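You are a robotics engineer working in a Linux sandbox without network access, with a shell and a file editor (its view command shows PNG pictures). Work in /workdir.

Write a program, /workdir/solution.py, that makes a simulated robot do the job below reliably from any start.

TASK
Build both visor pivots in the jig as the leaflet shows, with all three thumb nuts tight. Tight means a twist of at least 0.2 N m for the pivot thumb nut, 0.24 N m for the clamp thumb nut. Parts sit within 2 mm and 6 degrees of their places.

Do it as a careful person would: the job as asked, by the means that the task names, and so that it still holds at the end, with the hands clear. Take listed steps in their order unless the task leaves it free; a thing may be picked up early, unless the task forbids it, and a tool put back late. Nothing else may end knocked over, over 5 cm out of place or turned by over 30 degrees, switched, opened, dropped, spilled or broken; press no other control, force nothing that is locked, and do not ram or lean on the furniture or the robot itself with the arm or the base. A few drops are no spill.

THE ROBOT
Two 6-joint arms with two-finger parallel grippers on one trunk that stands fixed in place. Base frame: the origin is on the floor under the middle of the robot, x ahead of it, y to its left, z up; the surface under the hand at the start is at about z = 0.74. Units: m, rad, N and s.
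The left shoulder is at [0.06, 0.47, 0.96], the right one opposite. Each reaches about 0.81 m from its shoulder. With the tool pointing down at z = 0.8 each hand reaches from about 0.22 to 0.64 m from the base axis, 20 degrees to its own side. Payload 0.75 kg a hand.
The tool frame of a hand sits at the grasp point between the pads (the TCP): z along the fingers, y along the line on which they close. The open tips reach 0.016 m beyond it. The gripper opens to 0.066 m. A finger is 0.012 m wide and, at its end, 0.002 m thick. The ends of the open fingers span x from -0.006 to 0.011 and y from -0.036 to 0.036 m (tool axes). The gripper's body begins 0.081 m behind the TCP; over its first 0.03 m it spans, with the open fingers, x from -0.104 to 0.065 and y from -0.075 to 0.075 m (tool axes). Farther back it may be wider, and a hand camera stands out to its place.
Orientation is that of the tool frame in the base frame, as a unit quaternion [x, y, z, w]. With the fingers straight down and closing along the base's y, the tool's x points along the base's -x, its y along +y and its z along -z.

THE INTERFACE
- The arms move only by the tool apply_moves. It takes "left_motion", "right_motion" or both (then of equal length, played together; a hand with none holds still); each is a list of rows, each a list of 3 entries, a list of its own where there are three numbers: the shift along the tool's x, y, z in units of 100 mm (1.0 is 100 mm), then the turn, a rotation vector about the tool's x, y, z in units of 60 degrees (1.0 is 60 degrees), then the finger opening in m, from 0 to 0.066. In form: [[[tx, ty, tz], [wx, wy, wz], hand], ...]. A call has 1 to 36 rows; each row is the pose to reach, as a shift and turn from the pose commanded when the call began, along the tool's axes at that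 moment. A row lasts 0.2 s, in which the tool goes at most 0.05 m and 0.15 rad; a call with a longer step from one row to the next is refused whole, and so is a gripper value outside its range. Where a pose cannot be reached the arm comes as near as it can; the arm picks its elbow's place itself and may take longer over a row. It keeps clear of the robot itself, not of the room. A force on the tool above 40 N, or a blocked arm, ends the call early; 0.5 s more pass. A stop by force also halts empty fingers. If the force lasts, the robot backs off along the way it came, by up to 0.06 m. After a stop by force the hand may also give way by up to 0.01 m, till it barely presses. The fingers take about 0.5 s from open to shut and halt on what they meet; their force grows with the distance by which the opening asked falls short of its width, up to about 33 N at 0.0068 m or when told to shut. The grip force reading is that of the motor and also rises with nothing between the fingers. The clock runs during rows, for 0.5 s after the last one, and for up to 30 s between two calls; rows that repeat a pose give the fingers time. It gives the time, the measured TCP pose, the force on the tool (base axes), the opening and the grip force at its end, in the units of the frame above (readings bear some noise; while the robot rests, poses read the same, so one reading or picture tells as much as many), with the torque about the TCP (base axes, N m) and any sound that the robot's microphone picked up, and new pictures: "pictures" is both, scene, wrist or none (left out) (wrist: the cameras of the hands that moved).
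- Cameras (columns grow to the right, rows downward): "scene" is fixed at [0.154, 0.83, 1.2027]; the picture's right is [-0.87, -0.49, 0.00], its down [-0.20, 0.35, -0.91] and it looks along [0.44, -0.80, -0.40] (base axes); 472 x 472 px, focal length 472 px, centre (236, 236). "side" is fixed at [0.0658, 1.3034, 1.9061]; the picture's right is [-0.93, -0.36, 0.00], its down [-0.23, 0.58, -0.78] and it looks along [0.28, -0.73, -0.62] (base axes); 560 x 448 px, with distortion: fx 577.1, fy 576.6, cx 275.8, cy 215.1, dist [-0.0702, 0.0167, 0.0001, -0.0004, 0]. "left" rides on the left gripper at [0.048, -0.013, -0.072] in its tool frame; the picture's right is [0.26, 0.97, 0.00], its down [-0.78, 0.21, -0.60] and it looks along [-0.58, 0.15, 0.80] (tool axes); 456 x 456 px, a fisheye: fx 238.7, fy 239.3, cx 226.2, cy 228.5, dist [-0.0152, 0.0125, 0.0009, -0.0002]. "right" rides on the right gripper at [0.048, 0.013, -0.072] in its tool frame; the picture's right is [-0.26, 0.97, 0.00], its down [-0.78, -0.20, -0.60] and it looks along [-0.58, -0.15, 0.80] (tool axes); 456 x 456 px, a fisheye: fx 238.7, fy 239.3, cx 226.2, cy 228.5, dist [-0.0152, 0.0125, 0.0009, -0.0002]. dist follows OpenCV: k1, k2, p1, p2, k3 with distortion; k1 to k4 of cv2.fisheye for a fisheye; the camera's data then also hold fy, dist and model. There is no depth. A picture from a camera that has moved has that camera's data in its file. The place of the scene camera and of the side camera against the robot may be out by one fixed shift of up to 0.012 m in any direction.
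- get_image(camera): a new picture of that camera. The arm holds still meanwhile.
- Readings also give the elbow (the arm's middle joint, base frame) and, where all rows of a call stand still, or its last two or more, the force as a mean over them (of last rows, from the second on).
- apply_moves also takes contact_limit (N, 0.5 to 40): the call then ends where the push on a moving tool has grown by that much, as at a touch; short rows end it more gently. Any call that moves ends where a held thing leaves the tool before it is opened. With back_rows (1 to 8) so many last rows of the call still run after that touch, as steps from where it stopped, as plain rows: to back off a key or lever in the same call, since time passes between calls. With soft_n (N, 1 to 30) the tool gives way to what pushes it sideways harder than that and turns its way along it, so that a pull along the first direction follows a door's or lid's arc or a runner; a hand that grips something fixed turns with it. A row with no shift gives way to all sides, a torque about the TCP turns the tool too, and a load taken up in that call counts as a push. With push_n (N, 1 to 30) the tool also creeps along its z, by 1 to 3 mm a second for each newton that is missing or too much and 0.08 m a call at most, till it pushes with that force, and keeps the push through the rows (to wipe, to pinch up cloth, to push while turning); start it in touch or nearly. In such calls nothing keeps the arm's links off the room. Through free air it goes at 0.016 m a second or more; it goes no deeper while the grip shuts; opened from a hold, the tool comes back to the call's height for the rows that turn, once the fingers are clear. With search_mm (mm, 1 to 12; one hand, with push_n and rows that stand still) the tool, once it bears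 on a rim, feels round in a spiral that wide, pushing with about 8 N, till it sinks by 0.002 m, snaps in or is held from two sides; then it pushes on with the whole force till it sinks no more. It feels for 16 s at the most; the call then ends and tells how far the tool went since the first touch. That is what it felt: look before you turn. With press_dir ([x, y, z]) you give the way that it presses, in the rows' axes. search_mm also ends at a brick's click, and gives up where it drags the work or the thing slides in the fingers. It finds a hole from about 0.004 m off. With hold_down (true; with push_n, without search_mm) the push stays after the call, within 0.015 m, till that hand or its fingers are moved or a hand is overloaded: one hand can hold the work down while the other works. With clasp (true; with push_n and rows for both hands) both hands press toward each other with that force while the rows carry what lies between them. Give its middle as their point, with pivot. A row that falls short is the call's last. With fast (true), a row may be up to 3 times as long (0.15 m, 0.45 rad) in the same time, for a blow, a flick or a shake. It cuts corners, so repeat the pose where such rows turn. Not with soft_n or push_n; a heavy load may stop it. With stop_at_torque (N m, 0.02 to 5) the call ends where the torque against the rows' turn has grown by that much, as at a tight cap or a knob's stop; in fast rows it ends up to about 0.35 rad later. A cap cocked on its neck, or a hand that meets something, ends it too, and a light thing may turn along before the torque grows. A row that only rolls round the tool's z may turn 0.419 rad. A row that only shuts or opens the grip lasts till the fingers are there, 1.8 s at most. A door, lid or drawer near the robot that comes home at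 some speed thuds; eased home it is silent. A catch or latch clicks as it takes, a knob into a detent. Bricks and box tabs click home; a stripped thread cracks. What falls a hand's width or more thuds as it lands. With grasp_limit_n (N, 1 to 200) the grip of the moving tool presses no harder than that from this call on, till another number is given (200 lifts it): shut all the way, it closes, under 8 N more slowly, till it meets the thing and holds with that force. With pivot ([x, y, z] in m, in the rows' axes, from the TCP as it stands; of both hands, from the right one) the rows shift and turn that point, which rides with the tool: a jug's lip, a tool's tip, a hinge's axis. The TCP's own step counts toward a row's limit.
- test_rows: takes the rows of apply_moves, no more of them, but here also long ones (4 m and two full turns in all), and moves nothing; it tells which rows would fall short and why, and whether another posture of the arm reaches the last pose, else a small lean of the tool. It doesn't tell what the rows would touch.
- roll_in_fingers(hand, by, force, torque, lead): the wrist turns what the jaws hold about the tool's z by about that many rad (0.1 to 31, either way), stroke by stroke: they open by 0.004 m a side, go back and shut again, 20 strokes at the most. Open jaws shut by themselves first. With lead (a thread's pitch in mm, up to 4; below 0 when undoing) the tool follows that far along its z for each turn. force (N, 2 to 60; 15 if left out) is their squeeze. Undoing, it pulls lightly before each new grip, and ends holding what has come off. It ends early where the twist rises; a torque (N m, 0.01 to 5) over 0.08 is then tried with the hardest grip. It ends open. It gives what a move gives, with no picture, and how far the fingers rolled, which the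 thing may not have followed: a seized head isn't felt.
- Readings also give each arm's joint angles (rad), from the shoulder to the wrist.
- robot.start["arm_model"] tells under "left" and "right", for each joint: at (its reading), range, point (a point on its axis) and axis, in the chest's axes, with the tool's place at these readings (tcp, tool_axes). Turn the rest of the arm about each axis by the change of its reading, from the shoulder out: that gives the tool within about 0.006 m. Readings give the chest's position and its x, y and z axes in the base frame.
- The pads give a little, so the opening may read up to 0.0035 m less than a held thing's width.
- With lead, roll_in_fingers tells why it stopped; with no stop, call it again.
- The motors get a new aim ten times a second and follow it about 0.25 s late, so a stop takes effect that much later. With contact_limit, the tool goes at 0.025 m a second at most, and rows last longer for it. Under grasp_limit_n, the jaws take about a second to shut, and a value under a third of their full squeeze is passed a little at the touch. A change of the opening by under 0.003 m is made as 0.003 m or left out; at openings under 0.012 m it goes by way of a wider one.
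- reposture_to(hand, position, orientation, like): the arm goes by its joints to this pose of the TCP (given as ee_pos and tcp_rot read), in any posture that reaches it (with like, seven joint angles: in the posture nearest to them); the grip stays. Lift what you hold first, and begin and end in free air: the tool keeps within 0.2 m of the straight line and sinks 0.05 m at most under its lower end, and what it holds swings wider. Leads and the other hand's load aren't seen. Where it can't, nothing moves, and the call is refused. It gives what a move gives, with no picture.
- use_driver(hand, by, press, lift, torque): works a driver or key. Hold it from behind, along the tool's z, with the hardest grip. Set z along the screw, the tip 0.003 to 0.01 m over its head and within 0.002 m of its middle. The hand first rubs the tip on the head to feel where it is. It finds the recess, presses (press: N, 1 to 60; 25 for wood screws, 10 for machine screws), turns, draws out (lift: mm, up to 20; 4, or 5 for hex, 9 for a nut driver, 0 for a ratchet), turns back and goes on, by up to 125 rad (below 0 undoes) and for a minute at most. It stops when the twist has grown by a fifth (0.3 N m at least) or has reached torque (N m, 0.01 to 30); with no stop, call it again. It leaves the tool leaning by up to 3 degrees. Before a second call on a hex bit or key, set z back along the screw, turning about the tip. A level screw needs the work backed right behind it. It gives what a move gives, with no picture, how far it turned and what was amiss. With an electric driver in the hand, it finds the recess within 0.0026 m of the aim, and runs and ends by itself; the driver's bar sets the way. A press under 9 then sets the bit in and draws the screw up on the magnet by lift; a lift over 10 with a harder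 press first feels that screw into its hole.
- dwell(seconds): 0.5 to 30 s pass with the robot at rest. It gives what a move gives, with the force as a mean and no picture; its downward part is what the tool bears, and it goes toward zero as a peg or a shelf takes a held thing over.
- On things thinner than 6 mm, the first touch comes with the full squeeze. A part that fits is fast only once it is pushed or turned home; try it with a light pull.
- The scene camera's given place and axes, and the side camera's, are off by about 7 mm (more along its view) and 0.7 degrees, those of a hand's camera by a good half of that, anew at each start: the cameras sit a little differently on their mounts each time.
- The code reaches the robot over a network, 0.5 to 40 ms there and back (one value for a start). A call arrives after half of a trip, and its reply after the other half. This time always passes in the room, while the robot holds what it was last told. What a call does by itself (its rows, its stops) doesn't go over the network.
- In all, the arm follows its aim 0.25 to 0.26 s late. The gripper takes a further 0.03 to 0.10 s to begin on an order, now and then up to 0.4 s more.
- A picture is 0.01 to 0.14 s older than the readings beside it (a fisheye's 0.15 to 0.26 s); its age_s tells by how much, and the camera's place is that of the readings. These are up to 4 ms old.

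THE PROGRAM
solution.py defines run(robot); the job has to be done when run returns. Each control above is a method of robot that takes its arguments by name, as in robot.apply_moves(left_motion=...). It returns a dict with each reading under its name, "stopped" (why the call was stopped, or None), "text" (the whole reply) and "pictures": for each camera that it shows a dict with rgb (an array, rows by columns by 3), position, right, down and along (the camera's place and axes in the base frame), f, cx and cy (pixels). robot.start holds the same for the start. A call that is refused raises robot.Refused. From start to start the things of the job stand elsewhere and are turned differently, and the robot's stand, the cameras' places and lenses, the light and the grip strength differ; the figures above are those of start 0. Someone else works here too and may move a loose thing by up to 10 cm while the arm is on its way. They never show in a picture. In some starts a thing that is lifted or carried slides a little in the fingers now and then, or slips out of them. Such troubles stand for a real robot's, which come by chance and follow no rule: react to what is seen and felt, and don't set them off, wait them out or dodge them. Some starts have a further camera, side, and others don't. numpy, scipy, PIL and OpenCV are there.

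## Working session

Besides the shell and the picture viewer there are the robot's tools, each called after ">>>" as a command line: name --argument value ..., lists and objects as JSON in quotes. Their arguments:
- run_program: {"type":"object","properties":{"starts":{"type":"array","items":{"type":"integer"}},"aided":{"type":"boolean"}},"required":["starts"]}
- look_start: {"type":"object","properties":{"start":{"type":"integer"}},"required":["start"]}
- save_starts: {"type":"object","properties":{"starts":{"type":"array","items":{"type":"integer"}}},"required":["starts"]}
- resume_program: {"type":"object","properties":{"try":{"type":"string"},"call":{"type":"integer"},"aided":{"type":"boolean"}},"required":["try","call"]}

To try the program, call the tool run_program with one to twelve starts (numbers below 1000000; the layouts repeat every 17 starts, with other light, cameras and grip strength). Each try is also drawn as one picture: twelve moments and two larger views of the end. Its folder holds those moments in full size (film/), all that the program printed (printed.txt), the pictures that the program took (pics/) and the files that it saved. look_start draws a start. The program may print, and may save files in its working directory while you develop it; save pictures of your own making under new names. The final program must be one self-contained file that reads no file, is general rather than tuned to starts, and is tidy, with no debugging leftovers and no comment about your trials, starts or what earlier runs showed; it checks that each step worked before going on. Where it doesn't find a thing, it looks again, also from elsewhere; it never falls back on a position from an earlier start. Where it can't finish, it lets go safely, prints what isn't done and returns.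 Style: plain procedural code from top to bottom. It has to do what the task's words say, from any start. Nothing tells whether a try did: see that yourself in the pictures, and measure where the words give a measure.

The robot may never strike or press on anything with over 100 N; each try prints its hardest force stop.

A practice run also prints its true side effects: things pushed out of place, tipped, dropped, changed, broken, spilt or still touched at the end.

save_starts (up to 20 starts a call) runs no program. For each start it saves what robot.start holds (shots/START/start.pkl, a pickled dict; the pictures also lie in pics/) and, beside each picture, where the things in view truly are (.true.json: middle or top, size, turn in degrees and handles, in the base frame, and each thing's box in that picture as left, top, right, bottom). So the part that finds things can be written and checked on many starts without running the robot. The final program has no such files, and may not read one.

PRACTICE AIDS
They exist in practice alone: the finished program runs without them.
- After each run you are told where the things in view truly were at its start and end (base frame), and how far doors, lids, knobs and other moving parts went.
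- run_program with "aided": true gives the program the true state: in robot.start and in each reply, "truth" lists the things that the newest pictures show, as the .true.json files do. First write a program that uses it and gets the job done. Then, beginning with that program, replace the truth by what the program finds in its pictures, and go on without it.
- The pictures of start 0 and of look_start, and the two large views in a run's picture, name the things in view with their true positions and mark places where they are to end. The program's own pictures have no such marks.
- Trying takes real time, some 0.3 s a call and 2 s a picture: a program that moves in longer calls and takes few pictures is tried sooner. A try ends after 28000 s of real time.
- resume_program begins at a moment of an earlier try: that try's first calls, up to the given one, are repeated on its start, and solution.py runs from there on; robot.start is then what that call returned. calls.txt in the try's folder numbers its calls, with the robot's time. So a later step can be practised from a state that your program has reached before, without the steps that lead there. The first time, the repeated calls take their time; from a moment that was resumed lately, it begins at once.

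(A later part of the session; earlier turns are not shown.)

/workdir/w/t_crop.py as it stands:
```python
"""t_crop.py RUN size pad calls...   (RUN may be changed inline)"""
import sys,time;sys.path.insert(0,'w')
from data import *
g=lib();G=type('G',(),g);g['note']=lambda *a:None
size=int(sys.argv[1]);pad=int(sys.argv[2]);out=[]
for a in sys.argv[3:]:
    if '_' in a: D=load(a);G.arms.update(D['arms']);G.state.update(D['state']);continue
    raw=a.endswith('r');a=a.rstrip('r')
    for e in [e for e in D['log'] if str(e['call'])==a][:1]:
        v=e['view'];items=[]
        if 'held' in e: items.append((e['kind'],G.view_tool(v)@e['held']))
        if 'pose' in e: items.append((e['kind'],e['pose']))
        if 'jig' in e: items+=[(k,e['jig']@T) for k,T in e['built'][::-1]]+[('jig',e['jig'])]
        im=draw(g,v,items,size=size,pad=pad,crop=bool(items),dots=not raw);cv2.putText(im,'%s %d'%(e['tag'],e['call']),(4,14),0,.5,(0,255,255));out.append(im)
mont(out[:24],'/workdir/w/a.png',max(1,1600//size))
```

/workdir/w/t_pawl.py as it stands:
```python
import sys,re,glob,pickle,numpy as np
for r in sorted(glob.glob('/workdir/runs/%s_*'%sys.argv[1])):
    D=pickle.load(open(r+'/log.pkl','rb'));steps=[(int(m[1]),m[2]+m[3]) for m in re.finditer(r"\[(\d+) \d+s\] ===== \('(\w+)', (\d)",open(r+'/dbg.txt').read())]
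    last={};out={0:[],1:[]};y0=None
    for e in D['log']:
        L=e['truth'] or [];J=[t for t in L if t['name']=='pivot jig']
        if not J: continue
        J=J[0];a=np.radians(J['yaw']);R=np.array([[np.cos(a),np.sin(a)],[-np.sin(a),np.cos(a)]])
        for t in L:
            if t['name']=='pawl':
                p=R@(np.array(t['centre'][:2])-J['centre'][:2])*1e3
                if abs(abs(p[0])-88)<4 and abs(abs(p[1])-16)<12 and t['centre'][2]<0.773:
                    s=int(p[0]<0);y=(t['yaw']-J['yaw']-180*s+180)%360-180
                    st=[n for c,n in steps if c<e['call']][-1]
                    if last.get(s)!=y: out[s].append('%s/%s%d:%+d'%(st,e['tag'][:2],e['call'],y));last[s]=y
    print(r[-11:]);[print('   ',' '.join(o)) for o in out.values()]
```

```bash
cd /workdir; grep -n -E "MISHAP|=====" runs/028_start61/dbg.txt | cut -c1-120 | tail -12; python w/dbg.py 028_start61 0 9999 'found|next|again|arrive|risen' | awk '/===== \(.nut/{f=1} f' | cut -c1-200 | head -150
```

```text
408:[563 1144s] MISHAP the wheel is not where it seemed to be
424:[587 1190s] ===== ('wheel', 1)
461:[637 1297s] ===== ('cover', 1)
496:[685 1395s] ===== ('cover', 0)
537:[734 1489s] ===== ('nut', 0)
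566:[771 1570s] MISHAP the nut is not on its stud
579:[794 1616s] ===== ('nut', 0)
584:[801 1645s] MISHAP the nut is not where it seemed to be
597:[822 1688s] ===== ('nut', 0)
602:[833 1730s] MISHAP the nut is not where it seemed to be
615:[857 1778s] ===== ('nut', 0)
620:[866 1811s] MISHAP the nut is not where it seemed to be
734 1489s ===== ('nut', 0)
739 1507s examine nut [572.2 559.2 740 0 0] [739.3 4.1] True 0.64
742 take left nut [0.6 0.9 0 0 0 -0] 0.5
749 hover [0.5 -0.9 17.5 11.1 -9.5 2356.2] {i[0.4 0.8 0.1 | -1 1 -0] .44} {i[0.6 0 -0.3 | -4 -26 -0] .51} {w .71}
750 poise [0.4 -1.3] 3.4 [3 4.4 -0.6 0.2 -0.1 3.9] Fz 2.5
751 poise [-1.3 -0.4] 2.3 [5.1 2.6 6.2 0.7 -3.9 5.6] Fz 2.6
752 poise [0 0.6] 2.8 [2.7 2.9 4.9 -0.2 -1.4 1.8] Fz 1.1
753 sunk [0.8 -1.9 -3.4] Fz 4.9
754 p11.0 aim[0 0] miss[0.6 -1.6 -3.3] tilt[39 -18] Fz7.2 {i[0.4 0 0.1 | -2 -42 -0] .5} {w .66}
755 home [0.4 -1.5 7.8 39.8 -19.8 2354.4] F [-1.7 3.2 10.5]
759 poise [1.5 1.2] 1.4 [-0.6 -1.1 5.6 -1.6 -4.4 -0.2] Fz 2.6
760 poise [-0.1 1.1] 0.3 [1.4 -2.8 11.6 -2.7 -8.7 4.6] Fz 0.9
761 placed nut [-0.3 -0.1 10.2 3.2 -7.1 0] 0.31 {w[-0.7 0.1 1.1 | -1 -1 6] .65}
761 TRUE nut 0 [1.3 -7.3 -5 0 0 -19] 48
761 stroke 7.0 False
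768 poise [2 -0.3] 1.0 [-0.6 1 0.9 -2.8 -3.3 -1.7] Fz 2.9
769 poise [-0.5 -0.7] -0.2 [1.3 2.3 2.5 2.8 -1.7 -2.9] Fz 2.9
770 placed nut [0.2 0.3 6.8 -6.9 5.7 -0] 0.36 {w .63}
770 TRUE nut 0 [6.8 5.4 -2 0 0 37] 41
770 stroke 6.2 False
771 1570s MISHAP the nut is not on its stud
794 jig at [397.5 120 740 172.9 0]
794 1616s ===== ('nut', 0) {w[1.1 -1.4 0.7 | -1 0 -8] .72}
797 placed nut [-0.1 0 1.9 -0.8 -1.3 0] 0.28 {w .7}
799 1639s examine nut [284.2 177.3 743.8 -30.2 18] [745.6 18] False 0.36
801 1645s examine nut [303.8 188.8 802.6 -7.4 97.3] [802.6 97.3] False 0.45
801 1645s MISHAP the nut is not where it seemed to be
822 jig at [395 122.5 740 172.6 0]
822 1688s ===== ('nut', 0) {w[-1.9 0.8 0.7 | -1 2 -2] .72}
825 placed nut [0.5 -0.2 1.4 4.5 11 -0] 0.38 {w .72}
830 1720s examine nut [563 -42.5 754.3 -30.4 30.9] [731 30.9] False 0.23
833 1730s examine nut [552.2 -26.7 753.2 -0.9 95.3] [757.4 95.3] False 0.29
833 1730s MISHAP the nut is not where it seemed to be
857 jig at [395 122.5 740 172.6 0]
857 1778s ===== ('nut', 0) {w[-1.8 0.9 0.8 | -1 1 -2] .7}
860 placed nut [0.1 -0.1 1.4 1.7 2.7 -0] 0.26 {w .72}
864 1806s examine nut [322.7 -45.9 760.2 88.2 89.5] [747.4 89.5] False 0.32
866 1811s examine nut [319.3 -43.1 757.9 89 79.3] [759.5 79.3] False 0.34
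866 1811s MISHAP the nut is not where it seemed to be
```

```bash
cd /workdir; cat w/o1.txt; python - <<'E'
import glob,re,numpy as np
np.set_printoptions(suppress=True,precision=1,linewidth=200)
H={}
for f in sorted(glob.glob('runs/018_*/dbg.txt')+glob.glob('runs/028_*/dbg.txt')):
    for l in open(f):
        if '=====' in l: kind,side=eval(l.split('=====')[1])
        if ' peck ' in l: pk=[np.array(x.split(),float) for x in re.findall(r'\[(.*?)\]',l)[1:]]
        if ' home ' in l:
            p=[np.array(x.split(),float) for x in re.findall(r'\[(.*?)\]',l)[1:]]
            H.setdefault(kind,[]).append((p[0][2],p[1][2],pk[1][2],pk[3][2],np.hypot(*p[0][:2]),f[14:16]))
for k,v in H.items():
    v.sort()
    if k in('nut','clamp'):
        for r in v: print(k,'home %.1f F %.1f | peck z %.1f F %.1f | xy %.1f'%r[:5],r[5])
    else: print(k,np.array([r[0] for r in v]))
E
```

```text
(0.3, 1, 0.3, 0.05, 2, 0.01) ok 89 mean [ 0.28 -0.05] sd [0.66 0.61] max [2.83 1.54] n>1.5 3 | rest z 20 0.62 0.43 1.4 score 0.45 0.69
      [('start70', 723, -2.8, -0.5)]
(0.4, 1, 0.6, 0.08, 1, 0.005) ok 89 mean [ 0.44 -0.08] sd [0.73 0.6 ] max [2.88 1.51] n>1.5 8 | rest z 20 0.72 0.7 2.5 score 0.41 0.68
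      [('start55', 874, 1.7, 0.1), ('start55', 881, 2.9, -0.3), ('start72', 937, 1.7, 0.1), ('start73', 944, 2.1, -0.7), ('start73', 985, 1.7, 0.3)]
(0.4, 1, 0.6, 0.08, 2, 0.005) ok 89 mean [ 0.42 -0.09] sd [0.71 0.6 ] max [2.62 1.5 ] n>1.5 8 | rest z 20 0.52 0.64 2.6 score 0.43 0.67
      [('start55', 874, 1.7, 0.1), ('start55', 881, 2.6, -0.3), ('start72', 937, 1.8, 0.0), ('start73', 944, 2.1, -0.7), ('start73', 985, 1.7, 0.3)]
(0.4, 1, 0.6, 0.08, 1, 0.012) ok 89 mean [ 0.39 -0.06] sd [0.66 0.61] max [2.85 1.54] n>1.5 5 | rest z 20 0.92 0.8 3.2 score 0.49 0.69
      [('start55', 881, 2.8, -0.1), ('start73', 944, 1.9, -0.6)]
(0.4, 0.6, 0.6, 0.08, 1, 0.005) ok 89 mean [ 0.55 -0.08] sd [0.81 0.63] max [3.   1.49] n>1.5 9 | rest z 20 0.71 0.34 1.2 score 0.49 0.68
      [('start42', 558, 2.3, -1.1), ('start42', 598, 1.9, 0.4), ('start55', 874, 1.7, 0.2), ('start55', 881, 3.0, -0.2), ('start72', 937, 1.8, 0.5), ('start73', 944, 2.1, -0.7), ('start73', 985, 1.7, 0.4)]
plate [-0.2  0.2  0.2  0.3  0.3  0.3  0.3  0.3  0.4  0.4  0.4  0.5  0.5  0.5  0.5  0.5  0.5  0.5  0.5  0.5  0.6  0.6  0.6  0.6  0.7  0.7  0.7  0.7  0.8  0.8  0.8  0.8  0.8  0.9  0.9  0.9  0.9  1.   1.1
  1.1  1.1  1.2  1.3  1.4  1.4  1.4  1.4  1.5]
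clamp home 4.1 F 3.3 | peck z -4.7 F 4.6 | xy 0.0 64
clamp home 5.5 F 8.5 | peck z -2.6 F 5.9 | xy 1.0 44
clamp home 6.5 F 9.0 | peck z -3.5 F 3.5 | xy 0.7 62
clamp home 6.5 F 9.4 | peck z -3.9 F 1.9 | xy 0.2 68
clamp home 6.6 F 7.8 | peck z -4.2 F 3.7 | xy 0.4 45
clamp home 6.8 F 5.6 | peck z -6.3 F 1.7 | xy 0.2 52
clamp home 6.8 F 7.6 | peck z -5.7 F 2.1 | xy 0.6 55
clamp home 6.9 F 8.8 | peck z -3.4 F 4.4 | xy 0.6 51
clamp home 6.9 F 9.2 | peck z -3.7 F 3.3 | xy 0.3 50
clamp home 6.9 F 10.7 | peck z -5.2 F 2.6 | xy 0.4 43
clamp home 6.9 F 13.4 | peck z -3.3 F 2.0 | xy 0.5 41
clamp home 7.0 F 6.0 | peck z -5.9 F 2.8 | xy 0.5 42
clamp home 7.0 F 12.1 | peck z -4.1 F 2.5 | xy 0.5 60
clamp home 7.1 F 10.1 | peck z -4.2 F 3.4 | xy 0.5 61
clamp home 7.4 F 9.2 | peck z -4.9 F 2.9 | xy 0.4 73
clamp home 7.4 F 12.1 | peck z -3.8 F 2.8 | xy 0.4 48
clamp home 7.5 F 11.0 | peck z -4.2 F 3.6 | xy 0.5 63
clamp home 7.6 F 10.7 | peck z -5.5 F 2.0 | xy 0.3 54
clamp home 7.6 F 10.8 | peck z -4.2 F 3.2 | xy 0.4 66
clamp home 7.6 F 13.5 | peck z -4.3 F 3.2 | xy 0.6 65
clamp home 7.9 F 9.3 | peck z -5.2 F 3.8 | xy 1.0 75
clamp home 7.9 F 10.0 | peck z -4.0 F 3.6 | xy 0.5 57
clamp home 8.0 F 8.5 | peck z -4.4 F 3.7 | xy 0.6 70
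clamp home 8.1 F 11.9 | peck z -4.2 F 3.2 | xy 0.9 72
clamp home 12.0 F 16.5 | peck z -3.4 F 6.8 | xy 0.4 64
pawl [-1.9 -1.  -0.8 -0.7 -0.6 -0.5 -0.4 -0.4 -0.4 -0.3 -0.2 -0.1 -0.1 -0.1  0.   0.   0.1  0.1  0.1  0.1  0.1  0.1  0.1  0.2  0.2  0.2  0.3  0.3  0.3  0.3  0.3  0.4  0.4  0.4  0.5  0.5  0.7  0.8  0.8
  0.9  0.9  0.9  1.3  1.6  1.6]
buffer [-1.7 -1.5 -1.2 -1.1 -1.1 -1.  -1.  -1.  -0.8 -0.7 -0.7 -0.7 -0.6 -0.6 -0.6 -0.5 -0.5 -0.5 -0.5 -0.3 -0.3 -0.3 -0.2 -0.2 -0.2 -0.2 -0.1 -0.1 -0.1 -0.1  0.   0.1  0.3  0.3  0.3  0.4  0.5  0.5  0.5
  0.7  1.   1.6  2.   5.1]
catch [-1.  -1.  -0.9 -0.8 -0.8 -0.7 -0.6 -0.6 -0.6 -0.6 -0.5 -0.4 -0.4 -0.4 -0.3 -0.3 -0.3 -0.3 -0.2 -0.2 -0.2 -0.2 -0.1 -0.1 -0.   0.   0.1  0.2  0.2  0.3  0.3  0.3  0.4  0.4  0.5  0.6  0.6  0.7  0.7
  0.8  0.9  0.9  1.4  1.9]
wheel [-1.2 -1.1 -0.9 -0.8 -0.7 -0.7 -0.6 -0.5 -0.4 -0.4 -0.4 -0.4 -0.3 -0.3 -0.2 -0.1 -0.1 -0.1 -0.  -0.   0.1  0.2  0.3  0.3  0.3  0.3  0.3  0.4  0.4  0.5  0.6  0.6  0.7  0.7  0.8  0.8  0.8  0.9  1.
  1.   1.3  1.5  1.6  3. ]
cover [-0.4  0.1  0.1  0.1  0.1  0.2  0.3  0.4  0.4  0.5  0.6  0.6  0.6  0.6  0.6  0.7  0.7  0.7  0.7  0.7  0.8  0.8  0.8  0.8  0.8  0.9  0.9  0.9  0.9  0.9  0.9  0.9  0.9  1.   1.   1.   1.   1.   1.1
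  1.3  1.3  1.5]
nut home 3.6 F 4.7 | peck z -3.4 F 6.7 | xy 0.3 62
nut home 4.8 F 4.7 | peck z -6.2 F 1.9 | xy 0.9 52
nut home 5.4 F 5.4 | peck z -5.0 F 1.5 | xy 0.2 41
nut home 5.4 F 7.9 | peck z -4.1 F 3.8 | xy 0.5 63
nut home 5.5 F 4.9 | peck z -5.4 F 2.0 | xy 0.8 65
nut home 5.6 F 6.1 | peck z -4.2 F 2.1 | xy 0.5 72
nut home 5.6 F 7.7 | peck z -4.0 F 2.0 | xy 0.5 55
nut home 5.8 F 5.4 | peck z -3.7 F 2.0 | xy 0.8 48
nut home 5.8 F 8.4 | peck z -5.1 F 5.3 | xy 1.6 44
nut home 5.9 F 5.5 | peck z -5.0 F 3.5 | xy 0.5 52
nut home 6.0 F 5.3 | peck z -5.0 F 3.1 | xy 0.4 54
nut home 6.0 F 6.2 | peck z -3.2 F 2.5 | xy 0.5 45
nut home 6.0 F 6.3 | peck z -4.7 F 4.6 | xy 0.3 63
nut home 6.0 F 7.2 | peck z -2.7 F 2.1 | xy 0.3 42
nut home 6.0 F 9.5 | peck z -5.0 F 4.1 | xy 1.1 48
nut home 6.1 F 5.0 | peck z -4.6 F 3.1 | xy 0.1 66
nut home 6.3 F 5.8 | peck z -3.5 F 2.3 | xy 0.3 57
nut home 6.4 F 5.5 | peck z -4.5 F 0.7 | xy 0.1 73
nut home 6.4 F 7.7 | peck z -3.1 F 1.3 | xy 0.1 55
nut home 6.4 F 8.5 | peck z -4.7 F 4.6 | xy 0.2 51
nut home 6.6 F 7.1 | peck z -4.5 F 6.2 | xy 0.4 42
nut home 6.6 F 9.6 | peck z -4.4 F 1.1 | xy 0.2 57
nut home 6.7 F 10.8 | peck z -4.2 F 4.8 | xy 0.8 50
nut home 6.8 F 7.7 | peck z -4.1 F 5.7 | xy 0.6 43
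nut home 6.8 F 8.4 | peck z -4.0 F 1.0 | xy 0.1 45
nut home 6.8 F 9.0 | peck z -3.2 F 3.2 | xy 0.5 54
nut home 6.8 F 11.5 | peck z -4.2 F 6.6 | xy 1.3 65
nut home 6.9 F 5.2 | peck z -4.1 F 2.2 | xy 0.3 70
nut home 6.9 F 9.9 | peck z -4.1 F 7.9 | xy 0.4 62
nut home 7.0 F 5.9 | peck z -3.9 F 1.7 | xy 0.5 60
nut home 7.0 F 7.1 | peck z -3.8 F 2.6 | xy 0.7 60
nut home 7.0 F 7.5 | peck z -4.0 F 5.6 | xy 0.4 72
nut home 7.1 F 12.2 | peck z -3.8 F 4.4 | xy 0.4 66
nut home 7.2 F 12.0 | peck z -3.5 F 6.2 | xy 0.5 73
nut home 7.4 F 9.6 | peck z -3.7 F 7.0 | xy 0.8 70
nut home 7.5 F 7.6 | peck z -3.5 F 2.7 | xy 1.0 50
nut home 7.5 F 8.3 | peck z -3.4 F 4.1 | xy 1.0 41
nut home 7.6 F 9.9 | peck z -3.4 F 8.0 | xy 1.5 51
nut home 7.8 F 10.5 | peck z -3.3 F 7.2 | xy 1.6 61
nut home 7.9 F 11.7 | peck z -2.7 F 3.3 | xy 1.3 43
```

```bash
cd /workdir; export OMP_NUM_THREADS=1 OPENBLAS_NUM_THREADS=1; grep -h MISHAP runs/01[78]_*/dbg.txt runs/028_*/dbg.txt | sed 's/.*MISHAP//' | sort | uniq -c | sort -rn; grep MISHAP runs/028_*/dbg.txt | grep -v -E "start(68|75|61|64)" | cut -c1-140; python w/t_crop.py 400 50 028_start61 754r 761r 770r 797r 825r 860r
```

```text
     11  the nut does not sit in its place
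      9  the cover does not go onto its pin
      5  the buffer does not sit in its place
      4  the right arm is stopped on its way
      4  the pawl cannot be taken
      4  the nut is not where it seemed to be
      4  the jig does not come within reach
      4  the catch is not where it seemed to be
      4  the buffer does not go onto its pin
      3  the wheel is not where it seemed to be
      3  the pawl is not where it seemed to be
      3  the pawl does not go onto its pin
      3  the clamp is not on its stud
      3  the clamp does not come tight
      3  the buffer is not where it seemed to be
      2  there is no way to take the nut
      2  the clamp slipped out of the fingers
      1  the plate slipped out of the fingers
      1  the plate is not where it seemed to be
      1  the plate does not go onto its pin
      1  the nut is not on its stud
      1  the nut does not go onto its pin
      1  the left arm is stopped on its way
      1  the jig is not where it should be
      1  the clamp is not where it seemed to be
      1  the buffer cannot be taken
runs/028_start62/dbg.txt:[532 1048s] MISHAP the buffer cannot be taken
runs/028_start63/dbg.txt:[617 1168s] MISHAP the cover does not go onto its pin
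runs/028_start63/dbg.txt:[962 1760s] MISHAP the nut does not sit in its place
runs/028_start65/dbg.txt:[369 788s] MISHAP the buffer is not where it seemed to be
runs/028_start66/dbg.txt:[396 765s] MISHAP the buffer is not where it seemed to be
runs/028_start70/dbg.txt:[337 675s] MISHAP the pawl is not where it seemed to be
runs/028_start72/dbg.txt:[591 1076s] MISHAP the pawl is not where it seemed to be
```

View /workdir/w/a.png

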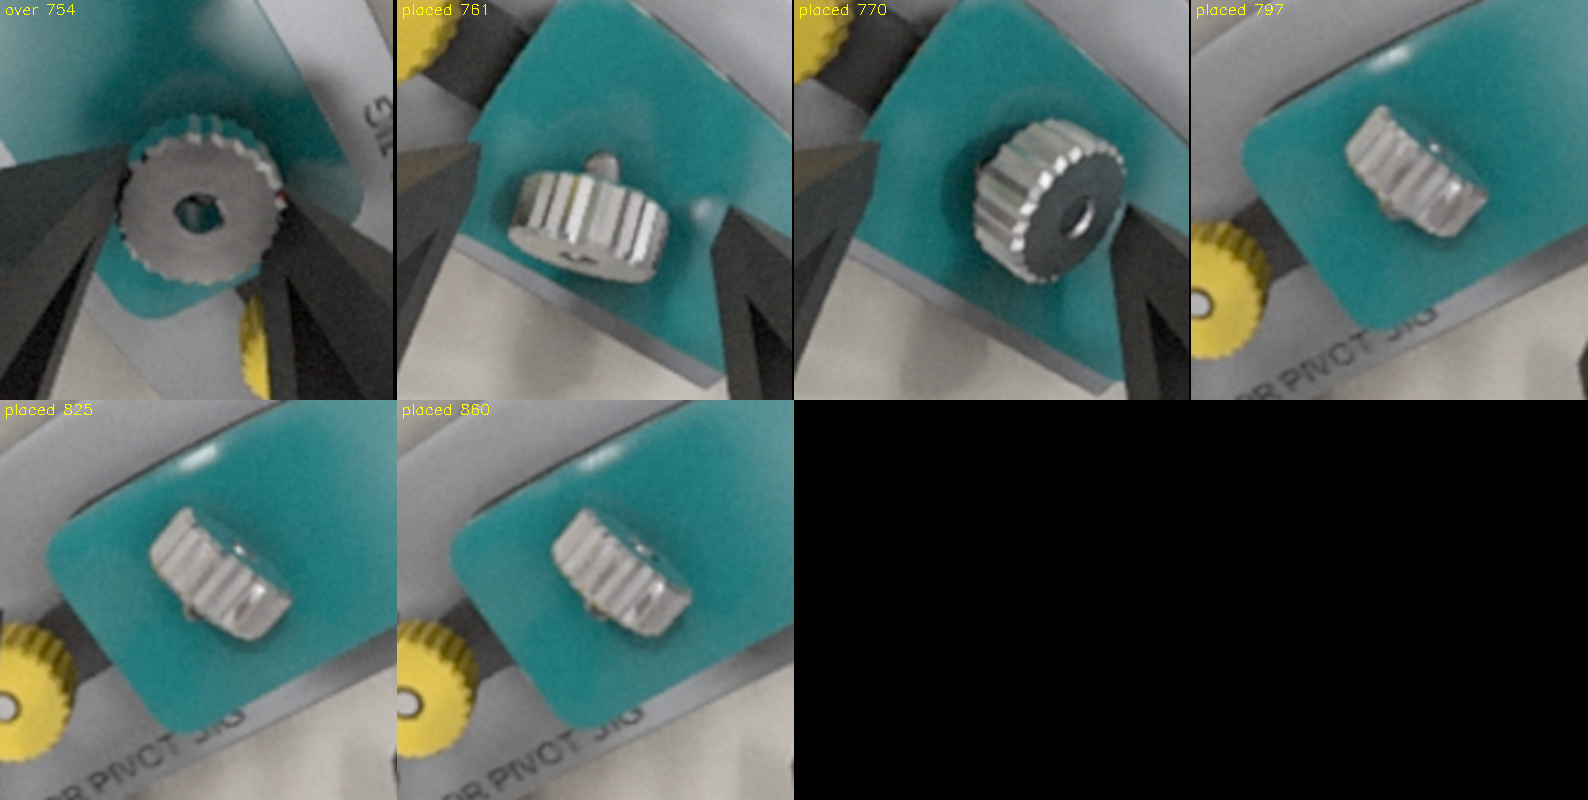

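```bash
cd /workdir; export OMP_NUM_THREADS=1 OPENBLAS_NUM_THREADS=1; cat w/t_phase.py; cat w/t_clamp.py; python w/t_phase.py 017 018 028 2>&1 | cut -c1-220
```

```text
import pickle,numpy as np,glob,re,sys
rows=[]
for r in sorted(sum((glob.glob('runs/%s*'%a) for a in sys.argv[1:]),[])):
    try: D=pickle.load(open(f'{r}/log.pkl','rb'))
    except Exception: continue
    seq=[]
    for e in D['log']:
        L=e['truth'] or [];C=[t for t in L if t['name']=='clamp thumb nut'];J=[t for t in L if t['name']=='pivot jig']
        if C and J and np.linalg.norm(np.array(C[0]['centre'][:2])-J[0]['centre'][:2])<.005:
            seq.append((e['call'],e['tag'],round(C[0]['foot_top_z'][0]*1e3),(C[0]['yaw']-J[0]['yaw']+180)%360-180))
    txt=open(r+'/dbg.txt').read()
    tw=[int(m[1]) for m in re.finditer(r"\[(\d+) \d+s\] +twist",txt)]
    if not seq or not tw: continue
    w=lambda a:(a+180)%360-180
    on=[s for s in seq if s[1]=='over' and s[0]<tw[0]];st=[s for s in seq if s[1]=='placed' and s[0]<tw[0]];af=[s for s in seq if s[0]>tw[0]]
    if not on or not af: continue
    gap=[m[1] for m in re.finditer(r"in hand clamp .* gap (\S+)",txt)]
    e=st[0][3];tight=min(w(s[3]-e) for s in af[:3])
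    v=[x for x in D['log'] if x['call']==on[-1][0]][0]
    rows.append((e%60,r[5:],'peck %+d z%d'%(w(on[-1][3]-e),on[-1][2]),'engage %d z%d'%(e,st[0][2]),'stop %+d'%w(st[-1][3]-e),'tight %+d'%tight,'end %+d'%w(af[-1][3]-e),'gap',gap[-1]))
for r in sorted(rows): print(*r)
import sys,re,glob
for r in sorted(glob.glob('/workdir/runs/%s*'%sys.argv[1])):
    o=[];on=False;tw=[];y=None
    for l in open(r+'/dbg.txt'):
        if '=====' in l: on="'clamp'" in l
        if not on: continue
        if 'twist' in l and '>' not in l: tw.append(float(l.split()[4]));continue
        m=re.search(r'TRUE clamp 0 \[(.*)\]',l)
        if m:
            if tw: o.append('(%d:%.2f)'%(len(tw),max(tw)));tw=[]
            v=m[1].split();y=float(v[5])
            if float(v[2])<1: o.append('%d'%y)
        if 'WATCH' in l:
            if tw: o.append('(%d:%.2f)'%(len(tw),max(tw)));tw=[]
            o.append('W%s\n    '%l.split()[3])
        if 'BRISK' in l: p=l.split();o.append(('U' if p[3][0]=='-' else 'B')+'[%.1f,%s,%s]'%(float(p[4]),p[5],p[6]))
        if 'MISHAP' in l: o.append('MISHAP\n')
    print(r[-7:],' '.join(o)[:1100])
0.0 017_start37 peck -1 z781 engage -120 z774 stop -81 tight -89 end -89 gap 29.9
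0.0 028_start66 peck +0 z778 engage 0 z774 stop -13 tight -31 end -10 gap 30.1
1.0 017_start34 peck +0 z779 engage -59 z772 stop -20 tight +59 end +59 gap 30.0
2.0 017_start35 peck +1 z782 engage -58 z774 stop -65 tight -21 end -10 gap 30.8
2.0 018_start42 peck +1 z777 engage 62 z774 stop -23 tight -27 end -26 gap 30.2
4.0 018_start44 peck +0 z782 engage 4 z774 stop -9 tight -25 end -17 gap 30.4
11.0 017_start40 peck +0 z783 engage 71 z774 stop +102 tight -134 end -33 gap 30.7
14.0 018_start43 peck +1 z778 engage -106 z774 stop -27 tight -43 end -28 gap 29.9
15.0 018_start52 peck +0 z777 engage -45 z774 stop -21 tight -21 end -15 gap 30.1
15.0 028_start60 peck +0 z778 engage -105 z774 stop -8 tight -23 end -14 gap 30.3
20.0 017_start36 peck +0 z778 engage 80 z774 stop -96 tight -16 end -19 gap 30.8
21.0 028_start70 peck -1 z777 engage 81 z774 stop -6 tight -24 end -11 gap 30.7
23.0 028_start63 peck -1 z778 engage -97 z774 stop -14 tight -31 end -16 gap 30.8
29.0 028_start62 peck +0 z780 engage 89 z774 stop -16 tight -47 end -26 gap 30.1
33.0 018_start55 peck +0 z777 engage 33 z774 stop -3 tight -9 end -9 gap 30.1
33.0 028_start72 peck +0 z777 engage 33 z774 stop -2 tight -33 end -12 gap 30.4
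36.0 028_start61 peck +2 z778 engage 36 z774 stop -6 tight -7 end -7 gap 30.7
40.0 028_start65 peck +0 z777 engage -20 z774 stop -12 tight -13 end -12 gap 30.4
41.0 028_start64 peck +0 z778 engage 101 z767 stop +64 tight -74 end -114 gap 30.8
43.0 018_start45 peck +1 z779 engage -137 z774 stop +0 tight -9 end -8 gap 30.8
45.0 028_start68 peck +1 z779 engage -15 z774 stop -9 tight -26 end -26 gap 29.9
47.0 018_start51 peck +0 z780 engage -13 z774 stop -29 tight -46 end -28 gap 30.0
48.0 018_start41 peck +0 z780 engage 108 z774 stop -23 tight -24 end -25 gap 30.4
52.0 018_start48 peck +0 z778 engage -8 z774 stop -5 tight -19 end -9 gap 30.6
54.0 028_start75 peck +2 z776 engage -126 z774 stop -19 tight -25 end -25 gap 30.8
57.0 018_start57 peck -1 z778 engage 117 z774 stop -13 tight -32 end -16 gap 30.2
57.0 028_start73 peck -3 z777 engage -123 z774 stop -19 tight -36 end -19 gap 30.6
58.0 018_start50 peck +0 z779 engage 58 z774 stop -17 tight -29 end -10 gap 30.0
58.0 018_start54 peck +0 z777 engage -122 z774 stop -25 tight -25 end -25 gap 30.2
```

```bash
cd /workdir; export OMP_NUM_THREADS=1 OPENBLAS_NUM_THREADS=1; python - <<'E'
import glob,re
quiet='018_start42 018_start55 028_start61 028_start65 018_start45 028_start68 018_start41 028_start75 018_start54'.split()
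for r in sorted(glob.glob('runs/018_*')+glob.glob('runs/028_*'),key=lambda r:r[5:] in quiet):
    on=False;o=[]
    for l in open(r+'/dbg.txt'):
        if '=====' in l: on="'clamp'" in l
        if not on: continue
        if 'twist' in l and '>' not in l: o.append(l.split()[4].lstrip('0'))
        m=re.search(r'TRUE clamp 0 \[(.*)\]',l)
        if m and float(m[1].split()[2])<1 : o.append('<%d>'%float(m[1].split()[5]))
        if 'WATCH' in l: o.append('W'+l.split()[3]);break
    print('Q' if r[5:] in quiet else 'c',r[5:8],r[-2:],' '.join(o)[-230:])
E
python w/t_pawl.py 028 018 | cut -c1-250
```

```text
c 018 44 <40> <-5> .19 .16 .31 .26 .24 .22 .23 .21 .22 .32 .39 .46 <-21>
c 018 48 <-1> <-13> .12 .25 .33 .24 .25 .49 <-27>
c 018 50 <-101> <-139> .24 .35 .37 .33 .38 .35 .2 .27 .35 .39 .45 <-151>
c 018 43 <122> <47> .21 .36 .31 .27 .4 .41 .48 <31>
c 018 52 <-13> <-66> .42 <-66>
c 018 51 <172> <138> .28 .28 .22 .34 .32 .22 .41 .27 .24 .25 .4 .42 .47 <121>
c 018 57 <-56> <-76> .21 .27 .22 .35 .34 .35 .34 .4 .35 .26 .26 .25 .3 .39 .43 <-95>
c 028 70 <-47> <-105> .26 .25 .27 .25 .23 .27 .22 .32 .41 .37 .35 .44 W2.79
c 028 60 <122> <67> .21 .24 .3 .29 .31 .33 .29 .35 .47 W1.66
c 028 72 <-97> <-149> .29 .25 .23 .26 .19 .27 .25 .34 .31 .29 .32 .26 .37 .37 .24 .21 <-180> .3 .36 .31 .34 .33 .41 .22 .3 .14 .26 .19 .11 .27 .33 .37 .35 W5.31
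c 028 63 <-35> <-111> .24 .26 .3 .35 .33 .29 .29 .28 .25 .26 .21 .29 .22 .15 .16 .32 <-128> .2 .14 .19 .16 .28 .37 .39 .4 .35 .39 .43 W-6.08
c 028 62 <-67> <-107> .12 .24 .15 .33 .33 .24 .35 .27 .39 .35 .31 .39 .28 .26 .27 .14 <-138> .33 .42 W6.63
c 028 66 <46> <-13> .18 .28 .17 .26 .31 .37 .21 .35 .19 .21 .14 .26 .31 .37 .38 .41 <-31> .23 .2 .27 .34 .43 W4.16
c 028 73 <91> <38> .24 .28 .35 .36 .42 .32 .36 .33 .22 .31 .29 .32 .25 .21 .17 .19 <21> .27 .25 .24 .27 .28 .16 .26 .42 W3.88
c 028 64 3> .14 .2 .09 .19 .09 .05 .1 .11 .07 .07 .09 .05 .07 .06 .1 .11 <-2> .1 .0 .08 .07 .05 <-16> <34> .1 -0.0 .17 .09 .1 .01 .17 .08 .06 .13 .08 .07 .06 .06 .03 .05 <-13> .12 .06 .15 .06 .16 .05 .12 .13 .04 .08 .15 -0.0 .08 .1 .02 .07
Q 018 41 <144> <85> .28 .2 .25 .34 .44 <84>
Q 018 55 <-100> <-150> .28 .39 .51 <-156>
Q 018 45 <91> <43> .2 .23 .31 .52 <34>
Q 018 42 <-94> <-141> .29 .39 .47 <-145>
Q 018 54 <-104> <-147> .44 <-147>
Q 028 61 <91> <30> .26 .23 .27 .35 .47 W-1.11
Q 028 65 <10> <-32> .19 .1 .34 .33 .52 W0.02
Q 028 68 <-164> <156> .15 .21 .24 .24 .31 .42 .48 W0.25
Q 028 75 <-88> <-145> .21 .24 .22 .34 .4 .47 W0.03
028_start60
    pawl1/pl514:-2 pawl0/ov530:-1 pawl0/pl535:+1 buffer0/ov551:+3 buffer0/pl556:+5 buffer1/pl564:-1 buffer1/pl601:+0 catch1/ov636:+1 catch1/pl641:+2 catch0/ov674:+3 catch0/pl681:+5 wheel0/pl690:+6 wheel1/pl726:-1 cover0/ov865:+0 cover0/pl870:+1 nut0/
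    pawl0/pl535:-1 catch1/ov636:+0 catch0/ov674:+1 wheel0/pl690:-3 cover0/ov865:-2 cover0/pl870:-3 nut0/ov902:-2 nut0/pl916:-3 nut0/pl932:-2 nut0/pl975:-1 nut0/pl994:-2
028_start61
    pawl0/pl384:-2 nut0/su792:-1
    pawl1/pl348:-5 pawl0/ov379:-4
028_start62
    pawl1/pl407:-3 buffer1/pl584:-2 nut1/pl1032:-3 nut1/pl1064:-4
    pawl0/pl428:-2 catch1/ov601:-1 catch0/pl643:+3 wheel0/pl654:-4 wheel1/ov723:-3 wheel1/ov729:-1
028_start63
    pawl0/pl309:-3 buffer1/ov373:-2 buffer1/pl378:-1 catch1/pl400:+0 catch0/ov439:+1 wheel0/pl456:+4 wheel0/pl464:-4 wheel1/ov527:-3 cover1/ov554:-2 cover0/ov599:-1 cover0/ov607:+0 cover0/pl657:+3 cover0/pl666:-2 cover0/ov701:-1 nut0/pl745:+0 nut0/pl
    pawl1/pl288:-2 wheel1/ov527:-3 nut0/pl785:-2 nut1/pl868:-3 nut1/pl962:-4 nut1/pl998:-3 nut1/pl1013:-4
028_start64
    
    
028_start65
    pawl0/pl319:-3 buffer0/ov336:-2 nut0/pl728:-1
    pawl1/pl294:-2 buffer1/pl424:-1 nut1/pl938:-2
028_start66
    pawl0/pl384:-3 buffer1/ov488:+0 catch1/ov511:+1 catch1/pl516:+2 catch0/pl554:+3 wheel0/pl562:-3 wheel1/ov628:-2 wheel1/ov637:-1 cover1/ov681:+0 cover0/pl697:-2 cover0/ov734:-1 nut1/pl929:+0
    pawl1/pl361:-2 wheel1/ov637:-3 nut1/ov922:-2 nut1/pl945:-3
028_start68
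    pawl1/pl325:-3
    
028_start70
    pawl1/pl333:-2 pawl0/pl386:-1 buffer1/pl459:+0 wheel1/pl601:-1 nut0/pl791:+0 nut1/ov893:+2 nut1/pl907:+3 nut1/pl964:+2
    pawl0/pl386:-3 buffer0/pl423:-1 buffer1/ov454:+0 buffer1/pl459:+7 catch0/pl541:+0 wheel0/pl552:-1 wheel1/pl601:+1 cover1/ov681:+2 cover1/pl692:+3 cover0/pl703:-1 cover0/ov719:+0 cover0/pl728:+1 nut0/pl815:+2 nut0/pl840:+3 nut1/pl931:+4
028_start72
    pawl1/pl636:-2 pawl0/ov654:-1 pawl0/pl659:+1 buffer0/ov675:+4 buffer0/pl680:+7 buffer1/pl692:-2 catch0/ov780:-1 catch0/ov784:+1 catch0/pl789:+4 wheel0/ov814:+6 wheel1/pl829:-1 wheel1/pl856:-2 cover1/ov888:+1 cover0/ov934:+2 cover0/ov937:+3 cover0
    pawl0/pl659:-2 nut0/pl998:+0 nut0/pl1054:+1
028_start73
    pawl1/pl682:-1 buffer0/ov724:+0 buffer0/pl729:+2 buffer1/pl739:-1 catch1/ov794:+0 catch0/ov828:+1 catch0/ov834:+3 wheel0/ov873:+5 wheel1/pl888:-2 wheel1/ov912:-1 cover1/ov952:+1 cover0/ov981:+2 cover0/ov985:+3 cover0/ov993:+6 nut1/pl1198:+5 nut1/
    pawl0/pl706:-2 buffer1/pl739:-3 cover0/ov993:-2 nut0/pl1069:-1
028_start75
    pawl0/pl575:-1
    pawl1/pl467:-2 wheel1/ov765:-1 cover1/ov883:+0
```

```bash
cd /workdir; export OMP_NUM_THREADS=1 OPENBLAS_NUM_THREADS=1; python w/dbg.py 028_start63 560 620 'found|next|again|arrive|risen|poise|sunk' | cut -c1-170;  python w/dbg.py 028_start63 850 1030 'found|next|again|arrive|risen|poise|sunk' | cut -c1-170 | awk '/twist/{printf "%s ", $4; next} {print}'
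```

```text
560 placed pawl [0.3 -0.4 1.4 3 12.4 10.3] 0.81 {w .66}
560 TRUE pawl 0 [0.3 -0.7 0 0 0 -0.3] 0
564 1060s examine cover [509.6 308.5 748 -90.7 0] [748.3 0.8] True 0.81
564 1060s lay aside left cover grip [8 0 18.6 0 0] to [356.5 18.9 759.6 0 0]
567 take left cover [-0.5 0.3 0 0.2 -0.8 2.7] 0.61
577 1086s examine cover [347.7 18.5 740 -0.7 0] [739.7 0.4] True 0.8 {i .78}
582 take right cover [0 0.3 0 0 0.1 -8.7] 0.51
589 hover [2.5 -0.3 29.3 3.5 -22.3 -21.4] {i[0.4 0.5 0.6 | -0 12 0] .52} {i[1 -0.3 1.5 | 2 -18 -15] .79} {w[-1.2 0.3 0 | -0 2 4] .74}
592 p19.0 aim[0 0] miss[-0.5 -0.8 0.6] tilt[-1 6] Fz9 {i .81} {w .74}
595 p19.0 aim[0.2 0] miss[0.8 0.2 -5.8] tilt[7 -4] Fz2.5 {i .83} {w .71}
599 p6.0 aim[0 0] miss[1.3 -0.5 0.2] tilt[-1 -6] Fz4.3 {i .78} {w .7}
607 p6.0 aim[0 0.4] miss[1 -0.5 -0.1] tilt[4 -67] Fz5.6 {i[0.2 0 0.3 | 3 -62 1] .75} {w .71}
614 p6.0 aim[0 0.6] miss[-0.1 0.2 0.8] tilt[-11 -27] Fz6.1 {i[0.1 0 0.1 | -10 -25 0] .77} {w .68}
617 p6.0 aim[0 0.8] miss[0.5 0.3 0.9] tilt[-6 -17] Fz5.7 {i .74} {w .71}
617 1168s MISHAP the cover does not go onto its pin
852 placed nut [-0.1 0.1 5.7 0.9 -1.8 -0] 0.56 {w .59}
852 TRUE nut 1 [-0.8 -0.4 6 0 0 -18] 0
852 stroke 5.7 False
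860 placed nut [0.2 0 6.1 3.6 13.8 -0] 0.56 {w .59}
860 TRUE nut 1 [0.2 -0.3 5 0 0 34] 0
860 stroke 6.1 False
868 placed nut [0 0.1 3.5 -0.9 -1.3 0] 0.53 {w[1.1 -0.2 -0.6 | 0 -0 -1] .59}
868 TRUE nut 1 [0.2 -0.3 4 0 0 83] 0
868 stroke 3.5 False
876 placed nut [-0.1 -0.1 3 1.9 -7.5 -0] 0.5 {w .59}
876 TRUE nut 1 [0.1 0.7 3 0 0 143] 0
876 stroke 3.0 False
884 placed nut [-0.1 0.2 1.6 -3.5 -6.4 -0] 0.51 {w .57}
884 TRUE nut 1 [0.1 0.7 3 0 0 -157] 0
884 stroke 1.6 False
892 placed nut [-0.1 0 1.2 -1.5 -10.3 0] 0.51 {w .62}
892 TRUE nut 1 [0.1 0.7 2 0 0 -98] 0
892 stroke 1.2 False
900 placed nut [0 0 -0.3 0.1 0.1 0] 0.55 {w .6}
900 TRUE nut 1 [0.1 0.7 1 0 0 -37] 0
900 stroke 0 False
908 placed nut [-0.2 0 -0.8 1.5 -10 -0] 0.53 {w[-1.3 -0.3 0.8 | -1 4 2] .62}
908 TRUE nut 1 [0.1 0.7 0 0 0 23] 0
908 stroke 0 False
911 > apply_moves ['stopped in row 5 (right hand): the torque grew by the amount asked; the commanded pose is now 
917 placed nut [0 0 -0.7 -1.8 -5.5 -0] 0.57 {w[1.2 0.5 -0.9 | 1 -4 -2] .59}
917 TRUE nut 1 [0.2 -0.3 0 0 0 -34] 0
917 stroke 0 True
0.06 0.19 0.2 0.22 0.27 0.24 0.25 0.32 0.3 0.3 0.26 0.24 0.3 0.16 0.16 0.1 940 placed nut [0.1 -0.2 -1 7.3 -1.1 -0] 0.55 {w .56}
940 TRUE nut 1 [0.2 -0.3 0 0 0 -48] 0
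940 stroke 0 True
0.17 0.19 0.21 0.19 0.15 0.2 0.26 0.32 0.38 0.36 0.26 0.32 0.19 0.15 0.15 0.23 962 placed nut [0.6 -0.2 5.7 6.8 15.5 0] 0.78 {w[-2.2 0.8 1.4 | 1 3 -2] .58}
962 TRUE nut 1 [0.2 -0.3 0 0 0 -49] 0
962 1760s MISHAP the nut does not sit in its place
984 jig at [425 -140 740 173.9 0]
984 1807s ===== ('nut', 1) {w[0.7 -2.8 1 | 1 2 0] .63}
985 placed nut [0.3 0.1 2 0.2 7.1 0] 0.62 {w .56}
989 placed nut [-0.1 -0.1 -0.7 1.1 -4.2 -0] 0.55 {w[1.7 0 0.5 | 1 -7 6] .57}
989 TRUE nut 1 [0.2 -0.3 0 0 0 -49] 0
989 stroke 0 False
992 > apply_moves ['stopped in row 3 (right hand): the torque grew by the amount asked; the commanded pose is now 
998 placed nut [0 0 0.2 1 3.3 -0] 0.52 {w .57}
998 TRUE nut 1 [0.2 -0.3 0 0 0 -49] 0
998 stroke 0.2 True
0.2 0.21 0.24 0.16 0.16 0.11 0.24 0.31 0.4 1013 placed nut [0 0.3 0.6 -3.5 1.4 0] 0.78 {w .64}
1013 TRUE nut 1 [0.2 -0.3 0 0 0 -50] 0
```

```bash
cd /workdir; export OMP_NUM_THREADS=1 OPENBLAS_NUM_THREADS=1; python w/dbg.py 028_start62 455 575 'found|next|risen|poise|sunk' | cut -c1-170; grep -h "force on the tool" runs/028_*/dbg.txt | wc -l; for r in 63 73 66 70 72 60 62; do echo $r; grep -B1 "force on the tool" runs/028_start$r/dbg.txt | cut -c1-110 | grep -v "^--" | head -6; done
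```

```text
456 877s examine buffer [541.1 -32.7 740 0 0] [738.7 7.9] True 0.61
456 877s lay aside right buffer grip [-2.3 -8.5 16.5 -105 22.5] to [416 30.8 757.5 -165 22.5]
460 take right buffer [-0.9 -0.5 0 0 0 0] 0.77
461 arrive [-5.5 -0.2 -8.3 -6.4 16.4 7.4]
462 again [-5.6 -0.8 -8.1 -6.3 17.1 4.9]
463 again [-5.4 -1 -8 -14.1 13.1 3.6]
464 again [-5.3 -1 -7.8 -16.3 15.2 9.6]
468 907s examine buffer [541.7 -25.4 740 0 0] [738.6 3.7] True 0.84
468 907s lay aside right buffer grip [-1.4 -1.4 20.9 45 22.5] to [439.1 47.7 761.9 45 22.5]
471 take right buffer [-0.2 0 0 0 0 0] 0.78
472 arrive [-1.5 0.9 -6.5 -5.9 5.4 -1]
473 again [-3 -1.1 -6.1 -0.7 11.7 -3.8]
474 again [-3.8 -2 -6 -6.7 16.9 -2.3]
475 again [-3.4 -2 -6.2 -14.9 20.7 -3]
478 926s examine buffer [543.2 -17.4 740 0 0] [739.2 1.7] True 0.78
478 926s lay aside right buffer grip [-4.7 -8.1 17.8 -120 22.5] to [424.4 36.4 758.8 -150 22.5]
482 take right buffer [-1.2 -0.2 0 0 0 -0] 0.74
483 arrive [-4 1.6 -6.8 0 8.5 5.1]
484 again [-4 1.4 -6.7 -0.2 8.7 5]
485 again [-4.5 -1.6 -6.6 -14.7 16.4 -3.7]
486 again [-4.2 -1.6 -6.5 -10.2 21.5 -5.3]
491 958s examine buffer [543.9 -10.1 740 0 0] [739.7 2.5] True 0.82
491 958s lay aside right buffer grip [-9.4 -5.4 16.5 -150 30] to [453.7 54.6 757.5 -105 30]
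495 take right buffer [-1.3 0.8 0 0 0 -0] 0.72
496 arrive [-4.5 -2.2 -7.7 -6 12.4 -0.3]
497 again [-4.4 -2.1 -7.4 -8.6 18.6 -7.9]
498 again [-3.9 -1.8 -7.5 -7.8 15.5 -5.9]
499 again [-3.2 -1.6 -7.3 -9.8 14.8 -5.7]
502 981s examine buffer [545.5 2.5 740 0 0] [739.1 4] True 0.83
502 981s lay aside left buffer grip [-10.5 2.8 16.5 165 30] to [475.3 91.6 757.5 75 30]
508 take left buffer [-0.6 1.4 0 0 0 0] 0.78
509 arrive [-1 2.1 -8.1 8.6 6.5 -1.5]
510 again [-1.3 2.5 -7.9 7.1 9.3 3.2]
511 again [-2.4 2.9 -7.6 16.4 10.8 -0.1]
512 again [-2.4 2.7 -7.6 16.2 10.6 -0.1]
516 1018s examine buffer [544.2 3.6 740 0 0] [741.6 2.9] True 0.86
516 1018s lay aside left buffer grip [-10.5 2.8 16.5 165 30] to [475.3 91.6 757.5 75 30]
520 take left buffer [0.2 -0.3 0 0 0 0] 0.72
521 arrive [-1.8 -4.1 -0.4 -5 -5 -8.3]
522 again [-3.4 -1.8 -0.6 1 5.2 -1.3]
523 again [0.6 -1.4 -0.1 -3.8 -8.1 -8.1]
524 again [1 0.2 0 -1.7 1.8 1.9]
532 1048s MISHAP the buffer cannot be taken {i .87}
555 jig at [430 165 740 7.7 0]
555 1093s ===== ('buffer', 1) {w[-1.6 -3.1 1.4 | 3 -4 5] .74}
558 placed buffer [0.1 -0.1 -0.1 1.1 1.2 -0] 0.24 {w[-1.7 0 -2.6 | 0 1 -6] .74}
559 placed pawl [0.3 0.1 1.1 -0.2 6.5 -3] 0.76 {w[1.1 -0.2 2 | -0 -1 -0] .74}
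559 TRUE pawl 1 [0.9 -0.3 0 0 0 -1.3] 0
561 1118s examine buffer [475.2 77.6 740 0 0] [740.6 1.2] True 0.85
564 take left buffer [0.3 -0.1 0 0 0 -0] 0.8
565 arrive [-0.1 0.3 1.6 -1 2.1 0.9]
566 again [1.2 -0.2 1.9 -1 -3.4 -0.8]
567 again [0.1 0.4 -0.6 -1.4 -0.5 0.5]
572 hover [-1.3 -0.5 15.9 -28.2 29.7 1564.3] {i .72} {i[-0.2 0.3 0.1 | -1 32 -0] .72} {w .65}
15
63
[449 857s]    again  [ -1.6  -1.3  -6.3 -12.9   5.6   1.8]
[450 858s]   > apply_moves ['stopped in row 2 (right hand): the force on the tool passed its limit at 40 N (th
[487 918s]    again  [ 0.3  0.9  0.6  3.5 -3.   9.9]
[488 919s]   > apply_moves ['stopped in row 1 (right hand): the force on the tool passed its limit at 40 N (th
73
[67 176s] pull left [471.6 -87.8 773.6] [-73.9  61.3   0. ] 0.6
[68 177s]   > apply_moves ['stopped in row 4 (left hand): the force on the tool passed its limit at 40 N (the 
[68 177s]    arrive [ 13.9  -7.7   1.2 -24.4 -37.7 -10.1]
[70 179s]   > apply_moves ['stopped in row 2 (left hand): the force on the tool passed its limit at 43 N (the 
[70 179s]    again  [ 11.8  -5.3   1.3 -24.5 -39.7 -11.8]
[72 181s]   > apply_moves ['stopped in row 2 (left hand): the force on the tool passed its limit at 40 N (the 
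66
70
72
60
62
```

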